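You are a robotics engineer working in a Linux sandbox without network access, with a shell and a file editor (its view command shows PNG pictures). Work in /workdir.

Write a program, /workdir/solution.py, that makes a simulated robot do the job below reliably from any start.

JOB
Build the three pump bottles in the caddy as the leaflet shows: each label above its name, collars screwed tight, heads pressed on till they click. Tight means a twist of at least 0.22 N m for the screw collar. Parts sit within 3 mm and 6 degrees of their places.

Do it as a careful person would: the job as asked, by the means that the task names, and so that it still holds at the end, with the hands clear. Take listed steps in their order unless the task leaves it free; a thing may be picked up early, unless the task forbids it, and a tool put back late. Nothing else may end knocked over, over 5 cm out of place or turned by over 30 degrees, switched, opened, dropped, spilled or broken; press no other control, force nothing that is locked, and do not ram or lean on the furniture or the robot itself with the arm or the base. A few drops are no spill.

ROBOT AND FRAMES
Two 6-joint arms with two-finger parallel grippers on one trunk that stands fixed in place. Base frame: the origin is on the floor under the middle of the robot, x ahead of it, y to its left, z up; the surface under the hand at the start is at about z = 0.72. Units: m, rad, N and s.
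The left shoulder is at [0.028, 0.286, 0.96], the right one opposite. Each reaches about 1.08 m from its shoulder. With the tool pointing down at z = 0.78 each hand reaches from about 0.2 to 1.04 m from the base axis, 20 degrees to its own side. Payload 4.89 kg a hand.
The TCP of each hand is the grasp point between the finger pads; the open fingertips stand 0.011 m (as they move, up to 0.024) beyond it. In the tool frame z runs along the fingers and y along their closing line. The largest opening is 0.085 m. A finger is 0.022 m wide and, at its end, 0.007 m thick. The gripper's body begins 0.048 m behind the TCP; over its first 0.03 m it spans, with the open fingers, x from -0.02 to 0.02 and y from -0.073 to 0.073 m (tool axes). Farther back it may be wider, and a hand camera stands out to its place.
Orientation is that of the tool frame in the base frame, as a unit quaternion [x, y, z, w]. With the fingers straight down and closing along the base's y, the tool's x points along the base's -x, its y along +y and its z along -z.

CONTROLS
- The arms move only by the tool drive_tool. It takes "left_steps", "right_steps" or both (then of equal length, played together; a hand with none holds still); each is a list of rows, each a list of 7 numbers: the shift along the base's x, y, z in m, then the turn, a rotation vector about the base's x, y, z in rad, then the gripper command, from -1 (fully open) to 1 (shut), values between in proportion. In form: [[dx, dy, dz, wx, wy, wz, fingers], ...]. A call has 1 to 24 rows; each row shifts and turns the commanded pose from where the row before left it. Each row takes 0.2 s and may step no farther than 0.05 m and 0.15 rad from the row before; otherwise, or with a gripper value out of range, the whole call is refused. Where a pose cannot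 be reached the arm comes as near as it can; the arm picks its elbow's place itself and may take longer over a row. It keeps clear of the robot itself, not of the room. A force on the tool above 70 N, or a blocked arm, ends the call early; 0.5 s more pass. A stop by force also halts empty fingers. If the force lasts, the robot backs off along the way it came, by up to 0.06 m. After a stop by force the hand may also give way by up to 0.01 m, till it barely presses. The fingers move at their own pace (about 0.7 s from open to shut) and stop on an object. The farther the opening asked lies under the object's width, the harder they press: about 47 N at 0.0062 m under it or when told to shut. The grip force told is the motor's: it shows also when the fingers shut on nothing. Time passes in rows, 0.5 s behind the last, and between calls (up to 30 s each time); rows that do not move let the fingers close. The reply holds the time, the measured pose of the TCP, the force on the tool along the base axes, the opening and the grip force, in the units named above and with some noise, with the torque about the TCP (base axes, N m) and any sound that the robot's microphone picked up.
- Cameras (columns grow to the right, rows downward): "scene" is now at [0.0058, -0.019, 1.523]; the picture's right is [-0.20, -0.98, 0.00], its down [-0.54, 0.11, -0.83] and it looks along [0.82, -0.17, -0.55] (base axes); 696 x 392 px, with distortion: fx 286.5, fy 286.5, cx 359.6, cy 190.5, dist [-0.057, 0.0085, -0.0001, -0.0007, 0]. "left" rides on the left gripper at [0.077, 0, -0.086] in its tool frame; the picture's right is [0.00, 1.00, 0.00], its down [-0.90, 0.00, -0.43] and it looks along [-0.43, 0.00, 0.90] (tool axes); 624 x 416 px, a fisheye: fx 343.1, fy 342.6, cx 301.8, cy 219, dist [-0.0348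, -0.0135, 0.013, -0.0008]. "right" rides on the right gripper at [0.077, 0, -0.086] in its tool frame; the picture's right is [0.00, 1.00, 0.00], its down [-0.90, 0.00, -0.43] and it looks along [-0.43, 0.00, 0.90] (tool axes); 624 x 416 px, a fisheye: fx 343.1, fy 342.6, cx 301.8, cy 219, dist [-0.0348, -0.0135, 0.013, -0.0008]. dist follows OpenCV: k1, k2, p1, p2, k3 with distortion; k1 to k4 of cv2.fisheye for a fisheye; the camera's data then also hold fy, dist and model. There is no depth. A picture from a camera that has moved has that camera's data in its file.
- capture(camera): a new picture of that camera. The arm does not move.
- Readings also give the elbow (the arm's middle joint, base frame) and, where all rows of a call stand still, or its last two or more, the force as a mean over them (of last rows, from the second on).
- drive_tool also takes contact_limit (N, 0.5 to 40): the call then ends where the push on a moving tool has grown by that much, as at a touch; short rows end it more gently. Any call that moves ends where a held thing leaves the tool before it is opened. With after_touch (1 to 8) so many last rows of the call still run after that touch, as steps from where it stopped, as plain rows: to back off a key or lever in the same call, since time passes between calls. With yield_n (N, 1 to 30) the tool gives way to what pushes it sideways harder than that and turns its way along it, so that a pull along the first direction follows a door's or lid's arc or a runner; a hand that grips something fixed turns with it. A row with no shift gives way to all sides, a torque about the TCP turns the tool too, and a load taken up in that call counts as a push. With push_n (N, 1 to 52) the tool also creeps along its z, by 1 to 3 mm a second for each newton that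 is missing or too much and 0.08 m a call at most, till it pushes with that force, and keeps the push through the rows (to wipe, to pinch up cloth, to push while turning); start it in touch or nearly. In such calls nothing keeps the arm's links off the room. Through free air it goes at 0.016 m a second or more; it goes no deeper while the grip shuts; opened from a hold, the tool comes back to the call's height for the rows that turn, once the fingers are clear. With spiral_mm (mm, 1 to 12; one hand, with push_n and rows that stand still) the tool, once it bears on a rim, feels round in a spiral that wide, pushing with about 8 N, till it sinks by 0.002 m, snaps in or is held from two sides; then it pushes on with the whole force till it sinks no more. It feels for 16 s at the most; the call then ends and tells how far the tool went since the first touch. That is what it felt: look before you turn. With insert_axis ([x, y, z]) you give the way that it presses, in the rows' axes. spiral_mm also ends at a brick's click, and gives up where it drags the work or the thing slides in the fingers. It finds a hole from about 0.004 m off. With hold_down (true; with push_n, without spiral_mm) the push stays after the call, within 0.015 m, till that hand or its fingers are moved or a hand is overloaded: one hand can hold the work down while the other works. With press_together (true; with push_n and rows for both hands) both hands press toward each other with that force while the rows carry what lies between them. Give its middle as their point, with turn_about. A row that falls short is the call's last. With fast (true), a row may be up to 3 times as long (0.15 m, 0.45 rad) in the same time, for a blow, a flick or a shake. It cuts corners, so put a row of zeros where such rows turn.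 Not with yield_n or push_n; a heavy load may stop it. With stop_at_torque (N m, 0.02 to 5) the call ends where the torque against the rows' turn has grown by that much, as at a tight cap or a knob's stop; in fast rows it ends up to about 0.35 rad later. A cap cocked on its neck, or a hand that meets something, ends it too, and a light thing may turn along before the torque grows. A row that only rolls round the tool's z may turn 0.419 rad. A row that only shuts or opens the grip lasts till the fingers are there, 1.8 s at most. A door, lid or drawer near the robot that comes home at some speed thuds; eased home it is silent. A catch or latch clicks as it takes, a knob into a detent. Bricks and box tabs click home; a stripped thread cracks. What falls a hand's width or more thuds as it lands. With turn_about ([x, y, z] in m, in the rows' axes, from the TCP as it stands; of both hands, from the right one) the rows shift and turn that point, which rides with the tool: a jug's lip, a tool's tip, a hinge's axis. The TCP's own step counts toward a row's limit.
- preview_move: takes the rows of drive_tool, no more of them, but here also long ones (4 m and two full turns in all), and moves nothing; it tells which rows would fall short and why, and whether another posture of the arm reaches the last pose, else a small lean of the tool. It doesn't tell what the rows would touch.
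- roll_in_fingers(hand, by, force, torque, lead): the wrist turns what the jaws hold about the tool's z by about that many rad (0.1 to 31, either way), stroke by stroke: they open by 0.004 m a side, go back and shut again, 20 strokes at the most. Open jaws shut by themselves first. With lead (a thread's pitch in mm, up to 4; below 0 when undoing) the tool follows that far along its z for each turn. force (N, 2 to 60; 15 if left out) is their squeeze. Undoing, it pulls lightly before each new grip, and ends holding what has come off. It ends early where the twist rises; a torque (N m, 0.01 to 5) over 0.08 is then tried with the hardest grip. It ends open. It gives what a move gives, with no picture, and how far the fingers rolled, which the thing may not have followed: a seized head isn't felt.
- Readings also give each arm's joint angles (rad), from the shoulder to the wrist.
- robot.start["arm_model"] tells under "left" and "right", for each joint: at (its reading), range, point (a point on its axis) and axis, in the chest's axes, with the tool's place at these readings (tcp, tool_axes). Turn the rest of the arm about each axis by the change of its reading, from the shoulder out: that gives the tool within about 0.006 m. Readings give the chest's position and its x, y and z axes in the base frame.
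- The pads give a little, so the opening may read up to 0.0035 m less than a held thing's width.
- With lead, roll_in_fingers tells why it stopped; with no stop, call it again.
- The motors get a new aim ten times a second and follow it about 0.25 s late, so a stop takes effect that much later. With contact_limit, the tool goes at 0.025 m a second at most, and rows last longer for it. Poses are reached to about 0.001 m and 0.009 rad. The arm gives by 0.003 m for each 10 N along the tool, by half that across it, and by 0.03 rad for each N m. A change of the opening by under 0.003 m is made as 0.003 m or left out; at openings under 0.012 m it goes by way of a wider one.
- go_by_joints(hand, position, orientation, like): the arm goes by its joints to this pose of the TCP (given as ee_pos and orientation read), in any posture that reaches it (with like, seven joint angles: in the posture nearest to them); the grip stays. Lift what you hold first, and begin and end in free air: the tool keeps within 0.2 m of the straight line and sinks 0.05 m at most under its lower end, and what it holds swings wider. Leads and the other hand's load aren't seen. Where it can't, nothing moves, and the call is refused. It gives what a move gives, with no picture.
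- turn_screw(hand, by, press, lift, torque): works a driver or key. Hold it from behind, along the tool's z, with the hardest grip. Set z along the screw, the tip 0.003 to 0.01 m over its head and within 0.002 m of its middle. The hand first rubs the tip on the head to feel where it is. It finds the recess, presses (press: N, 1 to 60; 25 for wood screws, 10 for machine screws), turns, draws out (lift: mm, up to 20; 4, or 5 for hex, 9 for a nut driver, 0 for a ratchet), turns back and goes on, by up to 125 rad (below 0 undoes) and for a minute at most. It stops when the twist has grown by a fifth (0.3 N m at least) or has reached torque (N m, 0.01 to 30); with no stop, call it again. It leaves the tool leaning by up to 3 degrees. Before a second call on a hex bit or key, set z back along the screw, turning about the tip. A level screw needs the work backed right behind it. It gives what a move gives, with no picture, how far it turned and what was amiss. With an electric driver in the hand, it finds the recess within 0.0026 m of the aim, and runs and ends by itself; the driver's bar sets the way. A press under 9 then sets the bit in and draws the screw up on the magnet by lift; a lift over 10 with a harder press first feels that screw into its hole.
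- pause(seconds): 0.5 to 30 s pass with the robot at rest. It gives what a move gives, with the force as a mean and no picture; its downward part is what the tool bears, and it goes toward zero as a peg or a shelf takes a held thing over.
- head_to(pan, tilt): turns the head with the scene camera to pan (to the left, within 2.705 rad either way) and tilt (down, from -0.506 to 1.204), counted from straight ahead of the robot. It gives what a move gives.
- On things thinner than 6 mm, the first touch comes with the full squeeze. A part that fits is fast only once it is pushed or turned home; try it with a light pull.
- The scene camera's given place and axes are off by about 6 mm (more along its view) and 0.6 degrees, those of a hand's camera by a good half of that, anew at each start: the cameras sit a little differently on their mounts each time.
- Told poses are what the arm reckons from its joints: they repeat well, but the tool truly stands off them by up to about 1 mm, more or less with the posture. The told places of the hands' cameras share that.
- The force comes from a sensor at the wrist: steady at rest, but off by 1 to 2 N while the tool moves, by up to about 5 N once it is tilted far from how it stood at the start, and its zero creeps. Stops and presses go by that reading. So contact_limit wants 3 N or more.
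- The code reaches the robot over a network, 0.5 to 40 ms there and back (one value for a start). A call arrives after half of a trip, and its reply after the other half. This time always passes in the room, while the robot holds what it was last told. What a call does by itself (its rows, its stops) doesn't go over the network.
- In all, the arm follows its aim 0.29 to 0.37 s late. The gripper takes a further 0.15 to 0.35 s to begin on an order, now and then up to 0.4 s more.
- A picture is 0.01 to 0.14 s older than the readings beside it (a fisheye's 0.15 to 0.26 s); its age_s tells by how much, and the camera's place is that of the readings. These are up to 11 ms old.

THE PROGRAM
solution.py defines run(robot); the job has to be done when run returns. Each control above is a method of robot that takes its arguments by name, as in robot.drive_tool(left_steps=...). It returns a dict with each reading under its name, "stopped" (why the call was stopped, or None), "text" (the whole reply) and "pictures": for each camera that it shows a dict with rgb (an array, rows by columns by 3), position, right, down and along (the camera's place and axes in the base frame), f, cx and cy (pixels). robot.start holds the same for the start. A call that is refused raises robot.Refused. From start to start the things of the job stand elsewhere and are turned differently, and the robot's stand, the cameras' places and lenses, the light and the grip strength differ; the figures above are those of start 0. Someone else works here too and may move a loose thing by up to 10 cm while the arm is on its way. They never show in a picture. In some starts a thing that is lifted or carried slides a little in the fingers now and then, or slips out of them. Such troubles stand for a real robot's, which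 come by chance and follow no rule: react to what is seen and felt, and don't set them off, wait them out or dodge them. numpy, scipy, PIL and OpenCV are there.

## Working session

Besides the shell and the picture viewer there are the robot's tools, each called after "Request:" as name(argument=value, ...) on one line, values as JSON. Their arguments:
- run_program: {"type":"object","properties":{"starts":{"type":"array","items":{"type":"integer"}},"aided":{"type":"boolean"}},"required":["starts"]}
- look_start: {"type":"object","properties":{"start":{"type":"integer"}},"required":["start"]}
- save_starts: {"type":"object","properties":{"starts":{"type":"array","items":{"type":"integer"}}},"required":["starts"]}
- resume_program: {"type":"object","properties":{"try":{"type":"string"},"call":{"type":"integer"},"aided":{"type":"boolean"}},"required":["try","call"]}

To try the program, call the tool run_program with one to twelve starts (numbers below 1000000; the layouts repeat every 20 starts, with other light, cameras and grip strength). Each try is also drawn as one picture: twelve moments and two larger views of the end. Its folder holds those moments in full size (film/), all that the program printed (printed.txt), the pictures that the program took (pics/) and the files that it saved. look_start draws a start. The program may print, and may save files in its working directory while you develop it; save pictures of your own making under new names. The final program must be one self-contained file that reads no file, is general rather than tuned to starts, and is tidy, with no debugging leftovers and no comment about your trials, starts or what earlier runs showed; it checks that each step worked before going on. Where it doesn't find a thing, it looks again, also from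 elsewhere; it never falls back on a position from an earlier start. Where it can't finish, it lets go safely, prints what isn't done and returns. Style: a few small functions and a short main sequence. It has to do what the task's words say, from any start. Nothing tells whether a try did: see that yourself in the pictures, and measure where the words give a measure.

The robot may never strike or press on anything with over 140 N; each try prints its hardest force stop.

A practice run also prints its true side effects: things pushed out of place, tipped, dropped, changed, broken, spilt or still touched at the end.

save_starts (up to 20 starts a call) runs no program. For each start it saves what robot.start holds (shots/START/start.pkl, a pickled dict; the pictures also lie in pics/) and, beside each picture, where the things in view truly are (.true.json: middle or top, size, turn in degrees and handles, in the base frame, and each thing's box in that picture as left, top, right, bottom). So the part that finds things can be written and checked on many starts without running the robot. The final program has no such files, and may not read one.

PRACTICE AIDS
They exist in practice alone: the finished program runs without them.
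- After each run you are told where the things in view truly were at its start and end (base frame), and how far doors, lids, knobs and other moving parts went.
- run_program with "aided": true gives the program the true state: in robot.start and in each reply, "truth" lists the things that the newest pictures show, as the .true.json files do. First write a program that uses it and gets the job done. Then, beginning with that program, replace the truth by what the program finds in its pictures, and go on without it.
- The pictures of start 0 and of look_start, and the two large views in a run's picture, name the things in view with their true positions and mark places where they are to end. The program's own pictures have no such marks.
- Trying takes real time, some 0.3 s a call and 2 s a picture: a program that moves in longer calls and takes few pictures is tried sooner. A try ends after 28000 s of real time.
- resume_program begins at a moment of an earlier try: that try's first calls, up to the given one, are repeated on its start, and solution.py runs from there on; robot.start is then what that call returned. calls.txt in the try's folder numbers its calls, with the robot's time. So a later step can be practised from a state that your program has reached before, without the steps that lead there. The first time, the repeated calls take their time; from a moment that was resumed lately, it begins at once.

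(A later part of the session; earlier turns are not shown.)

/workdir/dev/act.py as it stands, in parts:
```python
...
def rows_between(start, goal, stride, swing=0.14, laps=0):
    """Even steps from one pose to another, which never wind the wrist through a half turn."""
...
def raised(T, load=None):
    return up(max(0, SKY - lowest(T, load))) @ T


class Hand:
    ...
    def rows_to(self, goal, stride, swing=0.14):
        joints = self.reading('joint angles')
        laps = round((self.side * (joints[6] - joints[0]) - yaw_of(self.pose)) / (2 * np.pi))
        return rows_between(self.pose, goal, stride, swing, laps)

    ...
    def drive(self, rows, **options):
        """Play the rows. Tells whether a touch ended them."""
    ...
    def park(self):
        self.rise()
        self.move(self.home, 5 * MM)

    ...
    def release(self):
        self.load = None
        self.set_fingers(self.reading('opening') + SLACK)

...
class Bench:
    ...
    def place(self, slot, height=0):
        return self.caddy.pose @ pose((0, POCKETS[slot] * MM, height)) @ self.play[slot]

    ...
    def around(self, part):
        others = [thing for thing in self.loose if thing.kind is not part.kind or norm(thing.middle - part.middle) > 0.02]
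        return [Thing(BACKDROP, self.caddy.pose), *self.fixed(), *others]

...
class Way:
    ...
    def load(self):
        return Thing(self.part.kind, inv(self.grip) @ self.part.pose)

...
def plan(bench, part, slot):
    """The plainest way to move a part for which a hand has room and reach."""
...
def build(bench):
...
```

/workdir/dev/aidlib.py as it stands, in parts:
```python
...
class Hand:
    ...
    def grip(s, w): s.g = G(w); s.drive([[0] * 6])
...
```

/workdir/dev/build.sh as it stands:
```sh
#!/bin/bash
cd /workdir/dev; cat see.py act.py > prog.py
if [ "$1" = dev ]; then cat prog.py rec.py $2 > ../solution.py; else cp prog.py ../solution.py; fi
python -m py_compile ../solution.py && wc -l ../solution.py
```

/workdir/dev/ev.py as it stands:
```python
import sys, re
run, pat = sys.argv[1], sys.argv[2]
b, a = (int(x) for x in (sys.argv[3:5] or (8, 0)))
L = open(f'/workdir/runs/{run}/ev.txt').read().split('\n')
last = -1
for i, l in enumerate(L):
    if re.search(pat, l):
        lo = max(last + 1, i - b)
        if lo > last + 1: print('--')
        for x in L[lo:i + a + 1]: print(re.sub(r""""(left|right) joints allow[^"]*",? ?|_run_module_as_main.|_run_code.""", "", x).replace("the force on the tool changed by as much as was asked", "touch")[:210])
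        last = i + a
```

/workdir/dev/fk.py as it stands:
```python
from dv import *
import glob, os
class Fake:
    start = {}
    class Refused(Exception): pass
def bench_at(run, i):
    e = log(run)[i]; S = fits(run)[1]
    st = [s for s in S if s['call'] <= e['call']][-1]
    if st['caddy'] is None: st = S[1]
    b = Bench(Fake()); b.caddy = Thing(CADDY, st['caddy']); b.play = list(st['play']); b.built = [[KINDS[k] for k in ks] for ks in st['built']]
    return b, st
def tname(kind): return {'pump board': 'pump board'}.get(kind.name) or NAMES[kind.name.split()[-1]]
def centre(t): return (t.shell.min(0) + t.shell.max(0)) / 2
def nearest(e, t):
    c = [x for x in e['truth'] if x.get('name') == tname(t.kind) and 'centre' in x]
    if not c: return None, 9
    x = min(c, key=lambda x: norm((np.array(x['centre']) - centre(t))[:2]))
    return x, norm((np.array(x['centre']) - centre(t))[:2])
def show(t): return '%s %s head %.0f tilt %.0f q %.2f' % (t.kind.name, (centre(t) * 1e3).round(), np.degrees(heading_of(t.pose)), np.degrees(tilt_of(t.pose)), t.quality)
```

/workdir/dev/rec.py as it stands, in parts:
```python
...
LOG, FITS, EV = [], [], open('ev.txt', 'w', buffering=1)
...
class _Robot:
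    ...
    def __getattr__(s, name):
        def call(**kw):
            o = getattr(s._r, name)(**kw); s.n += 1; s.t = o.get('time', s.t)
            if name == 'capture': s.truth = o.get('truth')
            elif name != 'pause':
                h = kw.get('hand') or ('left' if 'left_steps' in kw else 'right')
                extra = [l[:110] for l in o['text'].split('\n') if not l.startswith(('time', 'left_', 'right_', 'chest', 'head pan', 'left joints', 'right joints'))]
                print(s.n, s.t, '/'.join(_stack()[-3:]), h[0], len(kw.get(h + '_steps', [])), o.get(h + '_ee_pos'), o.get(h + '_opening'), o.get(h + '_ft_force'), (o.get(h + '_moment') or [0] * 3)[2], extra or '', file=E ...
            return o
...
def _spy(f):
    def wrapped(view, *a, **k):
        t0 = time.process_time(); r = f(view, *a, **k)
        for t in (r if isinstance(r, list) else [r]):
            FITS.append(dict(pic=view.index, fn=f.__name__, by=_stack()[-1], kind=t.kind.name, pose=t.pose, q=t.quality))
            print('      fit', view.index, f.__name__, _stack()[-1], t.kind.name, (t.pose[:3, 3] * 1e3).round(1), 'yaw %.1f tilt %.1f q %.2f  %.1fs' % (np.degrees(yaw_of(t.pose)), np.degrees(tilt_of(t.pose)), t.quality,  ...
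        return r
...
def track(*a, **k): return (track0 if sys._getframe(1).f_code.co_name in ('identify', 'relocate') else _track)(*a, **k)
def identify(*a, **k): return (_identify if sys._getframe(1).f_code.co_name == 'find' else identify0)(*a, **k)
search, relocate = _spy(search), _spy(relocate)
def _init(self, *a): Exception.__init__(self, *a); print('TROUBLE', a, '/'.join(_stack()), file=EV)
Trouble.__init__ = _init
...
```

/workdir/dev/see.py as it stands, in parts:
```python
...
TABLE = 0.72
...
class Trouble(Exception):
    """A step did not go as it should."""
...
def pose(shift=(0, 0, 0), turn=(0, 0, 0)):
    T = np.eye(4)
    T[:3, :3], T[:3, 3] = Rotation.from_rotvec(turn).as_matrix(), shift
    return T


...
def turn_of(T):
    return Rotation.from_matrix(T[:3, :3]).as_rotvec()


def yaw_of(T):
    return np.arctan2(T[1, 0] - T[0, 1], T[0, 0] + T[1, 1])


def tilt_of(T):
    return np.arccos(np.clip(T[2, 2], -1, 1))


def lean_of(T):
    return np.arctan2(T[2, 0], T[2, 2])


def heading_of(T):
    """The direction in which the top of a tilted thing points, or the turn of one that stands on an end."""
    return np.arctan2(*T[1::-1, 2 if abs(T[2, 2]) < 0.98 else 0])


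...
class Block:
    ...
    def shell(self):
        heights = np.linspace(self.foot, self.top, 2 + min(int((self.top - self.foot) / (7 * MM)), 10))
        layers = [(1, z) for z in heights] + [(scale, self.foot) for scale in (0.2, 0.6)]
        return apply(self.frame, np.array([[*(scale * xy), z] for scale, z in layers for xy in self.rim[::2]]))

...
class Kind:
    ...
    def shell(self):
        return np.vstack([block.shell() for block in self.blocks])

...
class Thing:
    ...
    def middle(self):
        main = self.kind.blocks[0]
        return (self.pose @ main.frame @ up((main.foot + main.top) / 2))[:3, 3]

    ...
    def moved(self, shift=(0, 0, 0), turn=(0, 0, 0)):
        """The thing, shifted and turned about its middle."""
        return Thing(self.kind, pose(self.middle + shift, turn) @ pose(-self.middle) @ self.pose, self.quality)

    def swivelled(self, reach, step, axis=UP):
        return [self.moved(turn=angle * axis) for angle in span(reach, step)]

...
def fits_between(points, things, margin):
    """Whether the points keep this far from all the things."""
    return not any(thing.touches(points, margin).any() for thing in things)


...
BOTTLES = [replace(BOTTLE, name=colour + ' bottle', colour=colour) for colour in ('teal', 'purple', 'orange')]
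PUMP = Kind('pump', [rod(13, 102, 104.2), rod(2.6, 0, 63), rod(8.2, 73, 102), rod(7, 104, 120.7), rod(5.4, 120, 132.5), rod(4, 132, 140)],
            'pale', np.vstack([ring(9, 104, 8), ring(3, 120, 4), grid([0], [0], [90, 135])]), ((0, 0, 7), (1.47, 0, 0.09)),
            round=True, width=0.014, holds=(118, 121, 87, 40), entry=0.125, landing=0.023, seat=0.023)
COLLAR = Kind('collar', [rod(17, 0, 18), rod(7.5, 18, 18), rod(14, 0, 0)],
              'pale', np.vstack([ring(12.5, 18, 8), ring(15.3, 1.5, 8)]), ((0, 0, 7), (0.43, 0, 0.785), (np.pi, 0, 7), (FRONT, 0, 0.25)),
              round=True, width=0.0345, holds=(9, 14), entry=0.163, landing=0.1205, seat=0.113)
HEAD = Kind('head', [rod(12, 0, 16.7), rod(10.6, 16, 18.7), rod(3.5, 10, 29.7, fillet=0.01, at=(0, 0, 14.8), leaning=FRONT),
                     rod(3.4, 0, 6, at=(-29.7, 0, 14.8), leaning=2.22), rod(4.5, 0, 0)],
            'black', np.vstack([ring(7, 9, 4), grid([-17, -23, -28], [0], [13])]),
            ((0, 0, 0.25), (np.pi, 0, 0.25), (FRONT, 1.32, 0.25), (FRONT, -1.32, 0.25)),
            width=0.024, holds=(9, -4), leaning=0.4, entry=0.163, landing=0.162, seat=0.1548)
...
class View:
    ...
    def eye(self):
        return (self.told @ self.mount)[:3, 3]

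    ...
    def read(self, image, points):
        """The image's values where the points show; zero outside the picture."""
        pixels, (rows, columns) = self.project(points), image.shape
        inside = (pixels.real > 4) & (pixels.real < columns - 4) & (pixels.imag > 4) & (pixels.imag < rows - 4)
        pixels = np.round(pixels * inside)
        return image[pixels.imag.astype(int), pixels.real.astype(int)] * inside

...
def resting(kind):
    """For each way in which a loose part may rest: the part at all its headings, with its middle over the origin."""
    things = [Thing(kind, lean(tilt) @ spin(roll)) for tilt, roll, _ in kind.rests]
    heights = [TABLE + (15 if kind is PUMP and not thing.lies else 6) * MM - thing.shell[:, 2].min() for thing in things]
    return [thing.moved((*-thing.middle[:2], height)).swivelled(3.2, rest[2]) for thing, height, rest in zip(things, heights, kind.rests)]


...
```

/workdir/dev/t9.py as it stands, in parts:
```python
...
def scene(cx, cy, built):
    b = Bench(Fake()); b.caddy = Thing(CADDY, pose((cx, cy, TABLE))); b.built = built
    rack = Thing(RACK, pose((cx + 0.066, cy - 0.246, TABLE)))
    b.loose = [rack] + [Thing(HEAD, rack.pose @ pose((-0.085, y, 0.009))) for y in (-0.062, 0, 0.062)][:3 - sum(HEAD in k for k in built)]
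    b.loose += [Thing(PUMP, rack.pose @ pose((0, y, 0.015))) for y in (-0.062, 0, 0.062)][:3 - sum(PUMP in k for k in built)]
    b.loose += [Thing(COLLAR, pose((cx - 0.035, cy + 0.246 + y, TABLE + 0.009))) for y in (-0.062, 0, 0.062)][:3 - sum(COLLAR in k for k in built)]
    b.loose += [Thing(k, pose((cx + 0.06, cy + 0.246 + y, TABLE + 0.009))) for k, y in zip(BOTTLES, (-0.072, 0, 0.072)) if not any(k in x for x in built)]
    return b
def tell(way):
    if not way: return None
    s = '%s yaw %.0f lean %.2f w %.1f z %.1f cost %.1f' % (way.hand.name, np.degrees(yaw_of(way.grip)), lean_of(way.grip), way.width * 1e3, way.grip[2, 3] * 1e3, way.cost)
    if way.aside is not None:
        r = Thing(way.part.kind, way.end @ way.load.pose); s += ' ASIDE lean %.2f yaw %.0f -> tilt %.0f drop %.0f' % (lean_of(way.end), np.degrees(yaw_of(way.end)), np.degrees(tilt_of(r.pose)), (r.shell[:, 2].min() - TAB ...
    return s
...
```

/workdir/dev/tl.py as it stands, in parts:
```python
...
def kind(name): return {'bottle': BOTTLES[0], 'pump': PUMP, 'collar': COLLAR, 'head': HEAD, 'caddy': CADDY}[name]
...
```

```bash
cd /workdir/dev; export OMP_NUM_THREADS=1 OPENBLAS_NUM_THREADS=1; cat > t10.py <<'E'
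from t9 import *
rng = np.random.default_rng(int(sys.argv[1])); kind = KINDS[sys.argv[2].replace('_', ' ')]; N = int(sys.argv[3])
def settle(t):
    c = [x for r in resting(t.kind) for g in r for x in g.swivelled(3.2 if len(r) == 1 else 0, 0.1)]
    g = min(c, key=lambda g: norm(turn_of(g.pose @ inv(t.pose))) if not t.kind.round else norm(g.pose[:3, 2] - t.pose[:3, 2]) + (abs(tilt_of(g.pose) - .43) < .01))
    return g.moved((*t.middle[:2], TABLE - g.shell[:, 2].min()))
ok = 0
for n in range(N):
    cx, cy = rng.choice([0.64, 0.69, 0.74]), rng.choice([-0.13, -0.08, -0.03, 0.02, 0.07]); slot = int(rng.integers(3))
    seq = [BOTTLES, [PUMP] * 3, [COLLAR] * 3, [HEAD] * 3]; k = [kind in s for s in seq].index(True)
    if k == 0: slot = BOTTLES.index(kind)
    built = [[s[i] for s in seq[:k + (i < slot)]] for i in range(3)]
    b = scene(cx, cy, built); b.loose.remove([t for t in b.loose if t.kind is kind][-1]); side = -1 if kind in (PUMP, HEAD) else 1
    while True:
        rests = resting(kind); r = rng.integers(1 if kind is PUMP else 0, len(rests)); t = rests[r][rng.integers(len(rests[r]))]
        if kind is COLLAR and r == 1: continue
        x, y = rng.uniform(-0.1, 0.14), rng.uniform(0.1, 0.36)
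        t = t.moved((cx + x, cy + side * y, TABLE - t.shell[:, 2].min())); 
        if not fits_between(t.middle[None] * [1, 1, 0] + [0, 0, TABLE + .004], b.loose[:1], 0.0): t = t.moved((0, 0, 0.009))
        if fits_between(t.shell, b.around(t) + [o for o in b.loose], -0.0005): break
    head = 'c %.2f %.2f slot %d at %.0f %.0f tilt %.0f heading %.0f:' % (cx, cy, slot, x * 1e3, y * 1e3, np.degrees(tilt_of(t.pose)), np.degrees(heading_of(t.pose))); out = []; t0 = time.time()
    for step in range(6):
        way = plan(b, t, slot); out.append(tell(way))
        if not way or way.aside is None: break
        t = settle(Thing(kind, way.end @ way.load.pose))
    good = bool(way and way.aside is None); ok += good
    print('ok ' if good else 'NO ', head, '%.0fs' % (time.time() - t0), [o and o.split(' cost')[0].replace('right', 'R').replace('left', 'L') + (' >' + o.split('ASIDE')[1] if 'ASIDE' in o else '') for o in out], flush=True)
print(ok, N)
E
(timeout 500 python t10.py 0 head 24 > /tmp/a0.txt 2>&1 & (timeout 250 python t10.py 0 pump 10; timeout 150 python t10.py 0 collar 8; timeout 100 python t10.py 0 orange_bottle 6) > /tmp/a1.txt 2>&1; wait); cat /tmp/a0.txt /tmp/a1.txt | sed 's/yaw /y/g; s/lean /l/g; s/ w / w/g; s/ z [0-9.]*//g; s/-> tilt /t/g; s/drop /d/g' | cut -c1-250
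```

```text
ok  c 0.74 0.02 slot 1 at -96 311 tilt 180 heading 108: 0s ['R y-27 l-0.65 w23.8 > l0.92 y-90 t90 d2', 'R y-94 l-0.65 w23.8 > l0.92 y-104 t0 d18', 'R y0 l0.45 w23.9']
ok  c 0.64 0.02 slot 2 at 75 241 tilt 90 heading -137: 1s ['R y-17 l0.88 w27.5 > l0.88 y30 t90 d0', 'R y-94 l-0.65 w24.0 > l0.92 y104 t0 d18', 'R y0 l0.45 w23.9']
ok  c 0.69 0.07 slot 0 at 106 109 tilt 90 heading -123: 0s ['R y-123 l0.00 w23.8 > l0.00 y-90 t90 d0', 'R y-94 l-0.65 w23.8 > l0.92 y-104 t0 d18', 'R y0 l0.45 w23.9']
NO  c 0.64 0.02 slot 2 at 61 268 tilt 0 heading -129: 1s [None]
ok  c 0.64 0.02 slot 2 at 135 278 tilt 180 heading 166: 2s ['R y-59 l-0.65 w24.0 > l0.92 y-90 t90 d2', 'R y-94 l-0.65 w24.0 > l0.92 y104 t0 d18', 'R y0 l0.45 w23.9']
ok  c 0.74 0.07 slot 1 at 26 181 tilt 90 heading -94: 0s ['R y-4 l0.25 w18.7 > l0.25 y0 t90 d0', 'R y-94 l-0.65 w24.0 > l0.92 y104 t0 d18', 'R y0 l0.45 w23.9']
ok  c 0.69 -0.03 slot 2 at -14 249 tilt 90 heading 22: 0s ['R y22 l0.00 w23.8 > l0.00 y-90 t90 d0', 'R y-94 l-0.65 w23.8 > l0.92 y-104 t0 d18', 'R y0 l0.45 w23.9']
ok  c 0.74 -0.08 slot 0 at -19 202 tilt 90 heading -151: 0s ['R y-151 l-0.65 w24.0 > l0.92 y104 t0 d18', 'R y0 l0.45 w23.9']
ok  c 0.64 0.07 slot 0 at -80 316 tilt 0 heading 72: 0s ['R y42 l0.65 w23.9']
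ok  c 0.69 -0.03 slot 2 at 110 115 tilt 180 heading 80: 2s ['L y80 l-0.96 w23.9 > l0.61 y90 t90 d0', 'L y94 l-0.65 w24.0 > l0.92 y104 t0 d18', 'L y0 l0.45 w23.9']
ok  c 0.74 -0.08 slot 1 at -3 152 tilt 180 heading -80: 1s ['R y-140 l-0.65 w23.9 > l0.92 y-90 t90 d0', 'R y-94 l-0.65 w23.8 > l0.92 y-104 t0 d18', 'R y0 l0.45 w23.9']
ok  c 0.64 0.07 slot 0 at 126 195 tilt 90 heading 65: 1s ['R y140 l0.45 w23.9 > l0.45 y-15 t90 d0', 'R y-94 l-0.65 w23.8 > l0.92 y-104 t0 d18', 'R y0 l0.45 w23.9']
ok  c 0.69 -0.13 slot 1 at 2 261 tilt 90 heading 65: 0s ['R y65 l0.65 w23.8 > l0.65 y-90 t90 d0', 'R y-94 l-0.65 w23.8 > l0.92 y-104 t0 d18', 'R y0 l0.45 w23.9']
ok  c 0.69 -0.08 slot 2 at 10 297 tilt 90 heading -22: 0s ['R y-22 l0.25 w24.0 > l0.25 y-90 t90 d0', 'R y-94 l-0.65 w24.0 > l0.92 y104 t0 d18', 'R y0 l0.45 w23.9']
ok  c 0.69 -0.03 slot 1 at -0 291 tilt 90 heading 80: 1s ['R y50 l0.25 w47.9 > l0.25 y-120 t90 d0', 'R y-94 l-0.65 w24.0 > l0.92 y104 t0 d18', 'R y0 l0.45 w23.9']
ok  c 0.74 0.02 slot 2 at -72 290 tilt 90 heading -22: 1s ['R y-22 l0.00 w23.8 > l0.00 y-90 t90 d0', 'R y-94 l-0.65 w23.8 > l0.92 y-104 t0 d18', 'R y0 l0.45 w23.9']
ok  c 0.74 0.07 slot 2 at 107 355 tilt 90 heading -51: 2s ['R y129 l0.25 w47.4 > l0.25 y90 t90 d0', 'R y-94 l-0.65 w23.8 > l0.92 y-104 t0 d18', 'R y0 l0.45 w23.9']
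ok  c 0.64 0.07 slot 2 at 133 331 tilt 180 heading 51: 0s ['R y-84 l-0.65 w23.8 > l0.92 y-90 t90 d2', 'R y-94 l-0.65 w23.8 > l0.92 y-104 t0 d18', 'R y0 l0.45 w23.9']
ok  c 0.69 0.07 slot 0 at 29 215 tilt 0 heading 172: 1s ['R y7 l0.25 w23.8 > l0.25 y-119 t0 d0', 'R y43 l0.45 w23.9']
NO  c 0.64 -0.13 slot 2 at 76 260 tilt 90 heading 22: 1s [None]
ok  c 0.69 -0.13 slot 2 at 82 233 tilt 90 heading 108: 1s ['R y3 l0.88 w23.8 > l0.88 y119 t90 d0', 'R y-137 l-0.65 w24.0 > l0.92 y104 t0 d18', 'R y0 l0.45 w23.9']
ok  c 0.64 0.07 slot 2 at 102 117 tilt 180 heading 22: 2s ['L y67 l-0.65 w23.8 > l0.92 y90 t90 d0', 'L y94 l-0.65 w24.0 > l0.92 y104 t0 d18', 'L y0 l0.45 w23.9']
ok  c 0.69 -0.08 slot 0 at 35 167 tilt 180 heading -51: 2s ['R y39 l0.65 w48.5 > l0.65 y-0 t180 d0', 'R y56 l-0.65 w23.9 > l0.92 y-90 t90 d2', 'R y-94 l-0.65 w24.0 > l0.92 y104 t0 d18', 'R y0 l0.45 w23.9']
ok  c 0.74 -0.08 slot 0 at -46 132 tilt 0 heading 143: 0s ['R y83 l0.65 w39.7 > l0.65 y-60 t0 d0', 'R y0 l0.45 w23.9']
22 24
ok  c 0.74 0.02 slot 1 at -90 104 tilt 84 heading 97: 0s ['R y-83 l0.00 w13.8 > l0.00 y90 t84 d0', 'R y-92 l-0.96 w13.8']
ok  c 0.64 0.07 slot 1 at 124 312 tilt 84 heading -134: 0s ['R y-134 l0.00 w5.2 > l0.00 y-90 t84 d0', 'R y-92 l-0.96 w13.8']
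ok  c 0.69 0.02 slot 0 at -58 324 tilt 84 heading -51: 0s ['R y-51 l-0.96 w13.8']
ok  c 0.64 -0.03 slot 0 at 61 268 tilt 84 heading -0: 0s ['R y-0 l0.80 w16.2 > l0.80 y-90 t84 d0', 'R y-92 l-0.96 w13.8']
ok  c 0.64 -0.08 slot 1 at 139 355 tilt 84 heading -82: 0s ['R y-82 l-0.96 w13.8']
NO  c 0.69 -0.08 slot 2 at 37 184 tilt 84 heading -170: 5s [None]
ok  c 0.69 0.02 slot 1 at -6 331 tilt 84 heading 180: 1s ['R y-30 l0.96 w31.0 > l0.96 y60 t84 d-0', 'R y-92 l-0.96 w13.8']
ok  c 0.69 -0.08 slot 0 at -86 187 tilt 84 heading -72: 0s ['R y-27 l0.00 w36.8 > l0.00 y-45 t84 d0', 'R y-92 l-0.96 w13.8']
ok  c 0.74 -0.03 slot 0 at -75 264 tilt 84 heading 72: 0s ['R y-3 l0.25 w67.7 > l0.25 y-119 t84 d0', 'R y-46 l-0.88 w13.8']
NO  c 0.74 0.07 slot 1 at 129 230 tilt 84 heading 159: 4s [None]
8 10
ok  c 0.74 0.02 slot 1 at -96 311 tilt 0 heading 0: 0s ['L y0 l0.00 w33.9']
ok  c 0.69 0.07 slot 1 at 75 241 tilt 180 heading 180: 1s ['L y60 l-0.65 w33.9 > l0.92 y90 t90 d0', 'L y94 l-0.65 w33.9 > l0.92 y-88 t0 d0', 'L y-7 l0.00 w33.9']
ok  c 0.69 0.07 slot 0 at 106 109 tilt 90 heading -123: 0s ['L y57 l0.00 w33.9 > l0.00 y-90 t90 d0', 'L y94 l-0.65 w33.9 > l0.92 y-88 t0 d0', 'L y-7 l0.00 w33.9']
ok  c 0.64 0.02 slot 2 at 107 241 tilt 90 heading 65: 0s ['L y65 l-0.65 w33.9 > l0.92 y-134 t0 d0', 'L y-3 l0.00 w33.9']
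ok  c 0.64 -0.08 slot 1 at -70 274 tilt 0 heading 0: 0s ['L y0 l0.00 w33.9']
ok  c 0.69 0.02 slot 0 at -8 359 tilt 180 heading 180: 1s ['L y30 l-0.65 w33.9 > l0.92 y90 t90 d0', 'L y94 l-0.65 w33.9 > l0.92 y-88 t0 d0', 'L y-7 l0.00 w33.9']
ok  c 0.74 0.07 slot 1 at 56 279 tilt 180 heading 180: 2s ['L y-75 l-0.65 w33.9 > l0.92 y90 t90 d-0', 'L y94 l-0.65 w33.9 > l0.92 y-88 t0 d0', 'L y-7 l0.00 w33.9']
ok  c 0.74 -0.08 slot 2 at 73 237 tilt 0 heading 0: 1s ['L y0 l0.25 w33.9']
8 8
ok  c 0.74 0.02 slot 2 at -96 311 tilt 0 heading -69: 0s ['L y-69 l0.00 w50.0']
ok  c 0.64 0.02 slot 2 at 75 241 tilt 90 heading -134: 0s ['L y-134 l-0.65 w50.0 > l0.92 y-134 t0 d0', 'L y46 l0.00 w50.0']
ok  c 0.69 0.07 slot 2 at 106 109 tilt 90 heading -111: 0s ['L y69 l0.00 w50.0 > l0.00 y-90 t90 d0', 'L y88 l-0.65 w50.0 > l0.92 y-134 t0 d0', 'L y46 l0.00 w50.0']
ok  c 0.64 0.02 slot 2 at 107 241 tilt 90 heading 54: 0s ['L y54 l-0.65 w50.0 > l0.92 y-134 t0 d0', 'L y46 l0.00 w50.0']
ok  c 0.64 -0.08 slot 2 at -70 274 tilt 0 heading -34: 0s ['L y-34 l0.00 w50.0']
ok  c 0.64 -0.03 slot 2 at -8 359 tilt 0 heading 46: 0s ['L y46 l0.00 w50.0']
6 6
```

```bash
cd /workdir/dev; python - <<'E'
s=open('rec.py').read()
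s=s.replace("co_name == 'find' else identify0","co_name == 'examine' else identify0")
s=s.replace("""(t.pose[:3, 3] * 1e3).round(1), 'yaw %.1f tilt %.1f q %.2f  %.1fs' % (np.degrees(yaw_of(t.pose))""","""(t.pose[:3, 3] * 1e3).round(1), 'yaw %.1f tilt %.1f q %.2f  %.1fs' % (np.degrees(heading_of(t.pose))""")
s=s.replace("""            elif name != 'pause':""","""            elif name not in ('pause', 'preview_move'):""")
s=s.replace("""def _init(self""","""_plan = plan
def plan(bench, part, slot):
    t0 = time.process_time(); way = _plan(bench, part, slot)
    s = way and '%s yaw %.0f lean %.2f w %.1f z %.1f cost %.1f' % (way.hand.name, np.degrees(yaw_of(way.grip)), lean_of(way.grip), way.width * 1e3, way.grip[2, 3] * 1e3, way.cost)
    if way and way.aside is not None:
        s += ' ASIDE lean %.2f yaw %.0f -> tilt %.0f' % (lean_of(way.end), np.degrees(yaw_of(way.end)), np.degrees(tilt_of(way.end @ way.load.pose)))
    tt = [t for t in bench.robot.truth or [] if 'centre' in t and norm(np.array(t['centre'][:2]) - part.middle[:2]) < 0.04 and 'board' not in t['name']]
    print('PLAN', bench.robot.n, part.kind.name, (part.middle * 1e3).round(), 'tilt %.0f' % np.degrees(tilt_of(part.pose)), s, '%.0fs' % (time.process_time() - t0), [(t['centre'], t['yaw'], t.get('tilt')) for t in tt], file=EV)
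    return way
def _init(self""")
open('rec.py','w').write(s)
E
cat > x4.py <<'E'

# ======== practice only: parts are let fall on purpose to exercise the recovery
ODDS = {'head': 0.8, 'pump': 0.3, 'collar': 0.3, 'bottle': 0.25}
TRIES = 5
_put, _done, _rng = put, set(), []
def put(bench, hand, slot):
    kind = hand.load.kind
    if not _rng: _rng.append(np.random.default_rng(int(abs(bench.robot.start['pictures']['scene']['position'][0]) * 1e7) + 1))
    rng = _rng[0]
    if (kind, slot) not in _done:
        _done.add((kind, slot))
        if rng.random() < ODDS[kind.name.split()[-1]]:
            top = raised(hand.outlet, hand.load); end = raised(bench.place(slot) @ inv(hand.load.pose), hand.load)
            lift = hand.rows_to(hand.outlet, 0.025) + rows_between(hand.outlet, top, 0.025)
            rows = lift[:int(rng.integers(3, len(lift) + 1))] if rng.random() < 0.7 else lift + rows_between(top, end, 0.04)[:int(rng.integers(1, 4))]
            hand.other.park(); hand.drive(rows + rows_between(np.eye(4), pose(turn=rng.normal(size=3) * 0.2), 1)); hand.outlet = None
            hand.release()
            raise Trouble('INJECTED DROP of %s at %s' % (kind.name, hand.pose[:3, 3].round(3)))
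    return _put(bench, hand, slot)
E
./build.sh dev
```

```text
1181 ../solution.py
```

Request:
run_program(starts=[16,2], aided=true)

```text
start 16: the program ran to its end; ended at 1174 s after 673 calls; force stops 0; side effects: none; picture: runs/023_start16/film.png
truly, at the start (base frame, m): shower caddy middle [0.74, -0.03, 0.742], turned -90.0 degrees; refill bottle middle [0.805, 0.143, 0.785], turned -90.0 degrees; dip tube pump middle [0.805, -0.214, 0.805], turned -90.0 degrees; refill bottle middle [0.805, 0.289, 0.785], turned -90.0 degrees; dip tube pump middle [0.805, -0.276, 0.805], turned -90.0 degrees; refill bottle middle [0.805, 0.216, 0.785], turned -90.0 degrees; dip tube pump middle [0.805, -0.338, 0.805], turned -90.0 degrees; screw collar middle [0.71, 0.278, 0.738], turned -90.0 degrees; pump head middle [0.708, -0.214, 0.739], turned -90.0 degrees; screw collar middle [0.71, 0.216, 0.738], turned -90.0 degrees; pump head middle [0.708, -0.276, 0.739], turned -90.0 degrees; screw collar middle [0.685, 0.12, 0.735], turned -117.0 degrees; pump head middle [0.708, -0.338, 0.739], turned -90.0 degrees; bottle board middle [0.76, 0.216, 0.724], turned -90.0 degrees; pump board middle [0.76, -0.276, 0.778], turned -90.0 degrees
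truly, at the end (base frame, m): shower caddy middle [0.74, -0.03, 0.742], turned -90.0 degrees; refill bottle middle [0.741, 0.045, 0.788], turned -90.0 degrees; dip tube pump middle [0.741, -0.03, 0.813], turned -94.0 degrees; refill bottle middle [0.741, -0.029, 0.788], turned -90.0 degrees; dip tube pump middle [0.741, 0.045, 0.813], turned -91.0 degrees; refill bottle middle [0.74, -0.104, 0.788], turned -90.0 degrees; dip tube pump middle [0.74, -0.103, 0.813], turned -92.0 degrees; screw collar middle [0.741, -0.029, 0.842], turned 86.0 degrees; pump head middle [0.728, -0.103, 0.884], turned -90.0 degrees; screw collar middle [0.741, 0.045, 0.842], turned 66.0 degrees; pump head middle [0.729, 0.045, 0.884], turned -91.0 degrees; screw collar middle [0.74, -0.104, 0.842], turned -176.0 degrees; pump head middle [0.728, -0.03, 0.884], turned -90.0 degrees; pump board middle [0.76, -0.276, 0.778], turned -90.0 degrees
teal bottle: built
purple bottle: built
orange bottle: built

start 2: the program ran to its end; ended at 1105 s after 628 calls; force stops 0; side effects: none; picture: runs/023_start2/film.png
truly, at the start (base frame, m): shower caddy middle [0.689, -0.129, 0.742], turned -89.0 degrees; refill bottle middle [0.741, 0.043, 0.785], turned -93.0 degrees; dip tube pump middle [0.755, -0.314, 0.805], turned -90.0 degrees; refill bottle middle [0.749, 0.187, 0.785], turned -93.0 degrees; dip tube pump middle [0.755, -0.376, 0.805], turned -90.0 degrees; refill bottle middle [0.745, 0.115, 0.785], turned -93.0 degrees; dip tube pump middle [0.755, -0.438, 0.805], turned -90.0 degrees; screw collar middle [0.654, 0.182, 0.738], turned -93.0 degrees; pump head middle [0.658, -0.314, 0.739], turned -90.0 degrees; screw collar middle [0.65, 0.121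, 0.738], turned -93.0 degrees; pump head middle [0.658, -0.376, 0.739], turned -90.0 degrees; screw collar middle [0.646, 0.059, 0.738], turned -93.0 degrees; pump head middle [0.658, -0.438, 0.739], turned -90.0 degrees; pump board middle [0.71, -0.376, 0.778], turned -90.0 degrees; bottle board middle [0.7, 0.118, 0.724], turned -93.0 degrees
truly, at the end (base frame, m): shower caddy middle [0.689, -0.129, 0.742], turned -89.0 degrees; refill bottle middle [0.689, -0.054, 0.788], turned -89.0 degrees; dip tube pump middle [0.689, -0.054, 0.813], turned -89.0 degrees; refill bottle middle [0.69, -0.128, 0.788], turned -89.0 degrees; dip tube pump middle [0.691, -0.202, 0.813], turned -89.0 degrees; refill bottle middle [0.691, -0.202, 0.788], turned -89.0 degrees; dip tube pump middle [0.69, -0.128, 0.813], turned -91.0 degrees; screw collar middle [0.691, -0.202, 0.842], turned 80.0 degrees; pump head middle [0.679, -0.202, 0.884], turned -89.0 degrees; screw collar middle [0.689, -0.054, 0.842], turned 82.0 degrees; pump head middle [0.678, -0.129, 0.884], turned -89.0 degrees; screw collar middle [0.69, -0.128, 0.842], turned 81.0 degrees; pump head middle [0.677, -0.055, 0.884], turned -88.0 degrees; pump board middle [0.71, -0.376, 0.778], turned -90.0 degrees
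teal bottle: built
purple bottle: built
orange bottle: built
```

```bash
cd /workdir; cp dev/prog.py dev/prog_023.py; grep -h -E "^PLAN|TROUBLE" runs/023_start16/ev.txt runs/023_start2/ev.txt | cut -c1-150 | grep -E "collar|head|TROUBLE"; python dev/ev.py 023_start2 "STEP.*press.*\[0\]" 26 8 | cut -c1-175; dev/build.sh dev x4.py
```

```text
PLAN 280 collar [711. 216. 736.] tilt 0 left yaw 0 lean 0.00 w 33.9 z 752.2 cost 0.0 0s [([0.71, 0.216, 0.738], -90.0, 0)]
PLAN 343 collar [711. 278. 735.] tilt 0 left yaw 0 lean 0.00 w 33.9 z 751.8 cost 0.0 0s [([0.71, 0.278, 0.738], -90.0, 0)]
PLAN 437 collar [685. 120. 736.] tilt 27 left yaw -120 lean 0.00 w 35.8 z 748.1 cost 1.0 0s [([0.685, 0.12, 0.735], -117.0, 25)]
PLAN 514 head [ 721. -276.  737.] tilt 0 right yaw -0 lean 0.45 w 23.9 z 757.0 cost 0.0 0s [([0.708, -0.276, 0.739], -90.0, 0)]
PLAN 567 head [ 721. -338.  737.] tilt 0 right yaw -0 lean 0.45 w 23.9 z 757.0 cost 0.1 0s [([0.708, -0.338, 0.739], -90.0, 0)]
PLAN 621 head [ 721. -214.  737.] tilt 0 right yaw 0 lean 0.45 w 23.9 z 757.0 cost 0.0 0s [([0.708, -0.214, 0.739], -90.0, 0)]
PLAN 281 collar [651. 121. 735.] tilt 0 left yaw 0 lean 0.00 w 33.9 z 751.5 cost 0.0 0s [([0.65, 0.121, 0.738], -93.0, 0)]
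PLAN 346 collar [647.  59. 735.] tilt 0 left yaw 0 lean 0.00 w 33.9 z 751.7 cost 0.0 0s [([0.646, 0.059, 0.738], -93.0, 0)]
PLAN 408 collar [654. 183. 735.] tilt 0 left yaw 0 lean 0.00 w 33.9 z 751.4 cost 0.0 0s [([0.654, 0.182, 0.738], -93.0, 0)]
PLAN 473 head [ 672. -437.  737.] tilt 0 right yaw 0 lean 0.45 w 23.9 z 757.0 cost 0.1 0s [([0.658, -0.438, 0.739], -90.0, 0)]
PLAN 527 head [ 671. -375.  737.] tilt 0 right yaw 0 lean 0.45 w 23.9 z 757.0 cost 0.1 0s [([0.658, -0.376, 0.739], -90.0, 0)]
PLAN 580 head [ 671. -313.  737.] tilt 0 right yaw 0 lean 0.45 w 23.9 z 757.0 cost 0.1 0s [([0.658, -0.314, 0.739], -90.0, 0)]
--
483 PIC 84 bring/fetch/pick
      fit 84 relocate pick head [ 671.2 -436.6  730.2] yaw -5.5 tilt 0.0 q 0.63  0.3s
484 889.2 pick/move/drive r 1 [0.6649, -0.4363, 0.7576] 0.0351 [0.1, 0.4, 0.8] 0.0 
485 890.6 clasp/set_fingers/drive r 1 [0.6649, -0.4361, 0.7578] 0.0237 [0.0, 0.2, 0.5] 0.0 
486 892.7 travel/rise/drive r 7 [0.5918, -0.4301, 0.911] 0.0237 [-0.3, 0.3, 0.0] -0.01 
487 893.7 travel/rise/drive r 2 [0.5915, -0.4298, 0.9373] 0.0237 [-0.5, 0.4, 0.2] -0.01 
488 897.2 travel/move/drive r 10 [0.6826, -0.0551, 0.9373] 0.0237 [0.0, 0.3, 0.4] 0.0 
490 PIC 85 bring/put/aim
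      fit 85 track see_load head [689.  -54.4 909.6] yaw 7.1 tilt 0.6 q 0.67  0.4s
      fit 85 track locate caddy [ 689.7 -127.3  720.2] yaw 0.8 tilt 0.0 q 0.70  0.3s
      fit 85 track locate teal bottle [688.9 -53.4 732.1] yaw 0.8 tilt 0.0 q 0.71  0.1s
491 900.8 descend/move/drive r 1 [0.683, -0.053, 0.937] 0.0237 [-0.3, 0.4, 0.5] -0.02 
492 902.2 approach/feel/drive r 4 [0.6826, -0.0531, 0.9202] 0.0237 [0.1, 0.1, 0.7] 0.02 
494 PIC 86 bring/put/aim
      fit 86 track see_load head [689.2 -52.8 892.9] yaw 0.6 tilt 0.1 q 0.65  0.4s
      fit 86 track locate caddy [ 689.8 -127.5  720.1] yaw 0.8 tilt 0.0 q 0.68  0.4s
      fit 86 track locate teal bottle [689.1 -53.6 732.1] yaw 0.8 tilt 0.0 q 0.71  0.1s
495 906.2 put/feel/drive r 9 [0.683, -0.0536, 0.911] 0.0237 [-0.3, 0.1, 0.1] 0.0 ['stopped in row 7 (right hand): touch; the commanded pose now l']
496 911.6 bring/feel/drive r 23 [0.6829, -0.0533, 0.9038] 0.0237 [-0.1, 0.7, 1.6] 0.01 ['heard: snap', 'stopped in row 23 (right hand): touch; the commanded pose now ']
497 912.9 release/set_fingers/drive r 1 [0.6827, -0.0538, 0.9028] 0.0348 [0.0, 0.2, 0.7] 0.0 
499 913.9 look_at/rise/drive r 2 [0.6827, -0.0536, 0.9366] 0.0348 [0.0, 0.2, 0.3] 0.01 
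500 915.6 travel/move/drive r 2 [0.6619, -0.0542, 0.9918] 0.0853 [-0.3, 0.0, 0.3] 0.01 
502 PIC 87 bring/inspect/look_at/look_at
      fit 87 track locate caddy [ 689.7 -127.1  720. ] yaw 0.9 tilt 0.0 q 0.68  0.3s
      fit 87 track locate teal bottle [688.4 -53.1 732. ] yaw 0.8 tilt 0.0 q 0.72  0.1s
      fit 87 track inspect head [688.6 -53.  876.1] yaw 1.6 tilt 0.1 q 0.67  1.0s
STEP 502 press [0]
504 919.9 travel/move/drive r 3 [0.6884, -0.0522, 0.934] 0.0351 [-0.5, 0.0, 1.3] 0.02 
506 PIC 88 press/stand_over
      fit 88 track locate caddy [ 689.6 -127.2  720. ] yaw 0.8 tilt 0.0 q 0.66  0.4s
      fit 88 track locate teal bottle [688.  -53.1 732. ] yaw 1.2 tilt 0.0 q 0.66  0.1s
507 922.9 press/set_fingers/drive r 1 [0.6884, -0.0522, 0.934] 0.0 [-0.4, -0.1, 1.3] 0.0 
508 923.8 approach/feel/drive r 1 [0.6881, -0.0533, 0.9307] 0.0 [-0.3, 0.3, 0.9] 0.01 
509 925.9 press/feel/drive r 7 [0.6883, -0.0532, 0.9178] 0.0 [-0.4, -0.1, 2.0] 0.02 ['stopped in row 7 (right hand): touch; the commanded pose now l']
510 929.5 press/drive r 15 [0.6891, -0.053, 0.9174] 0.0 [-6.3, -2.4, 47.5] 0.0 
1200 ../solution.py
```

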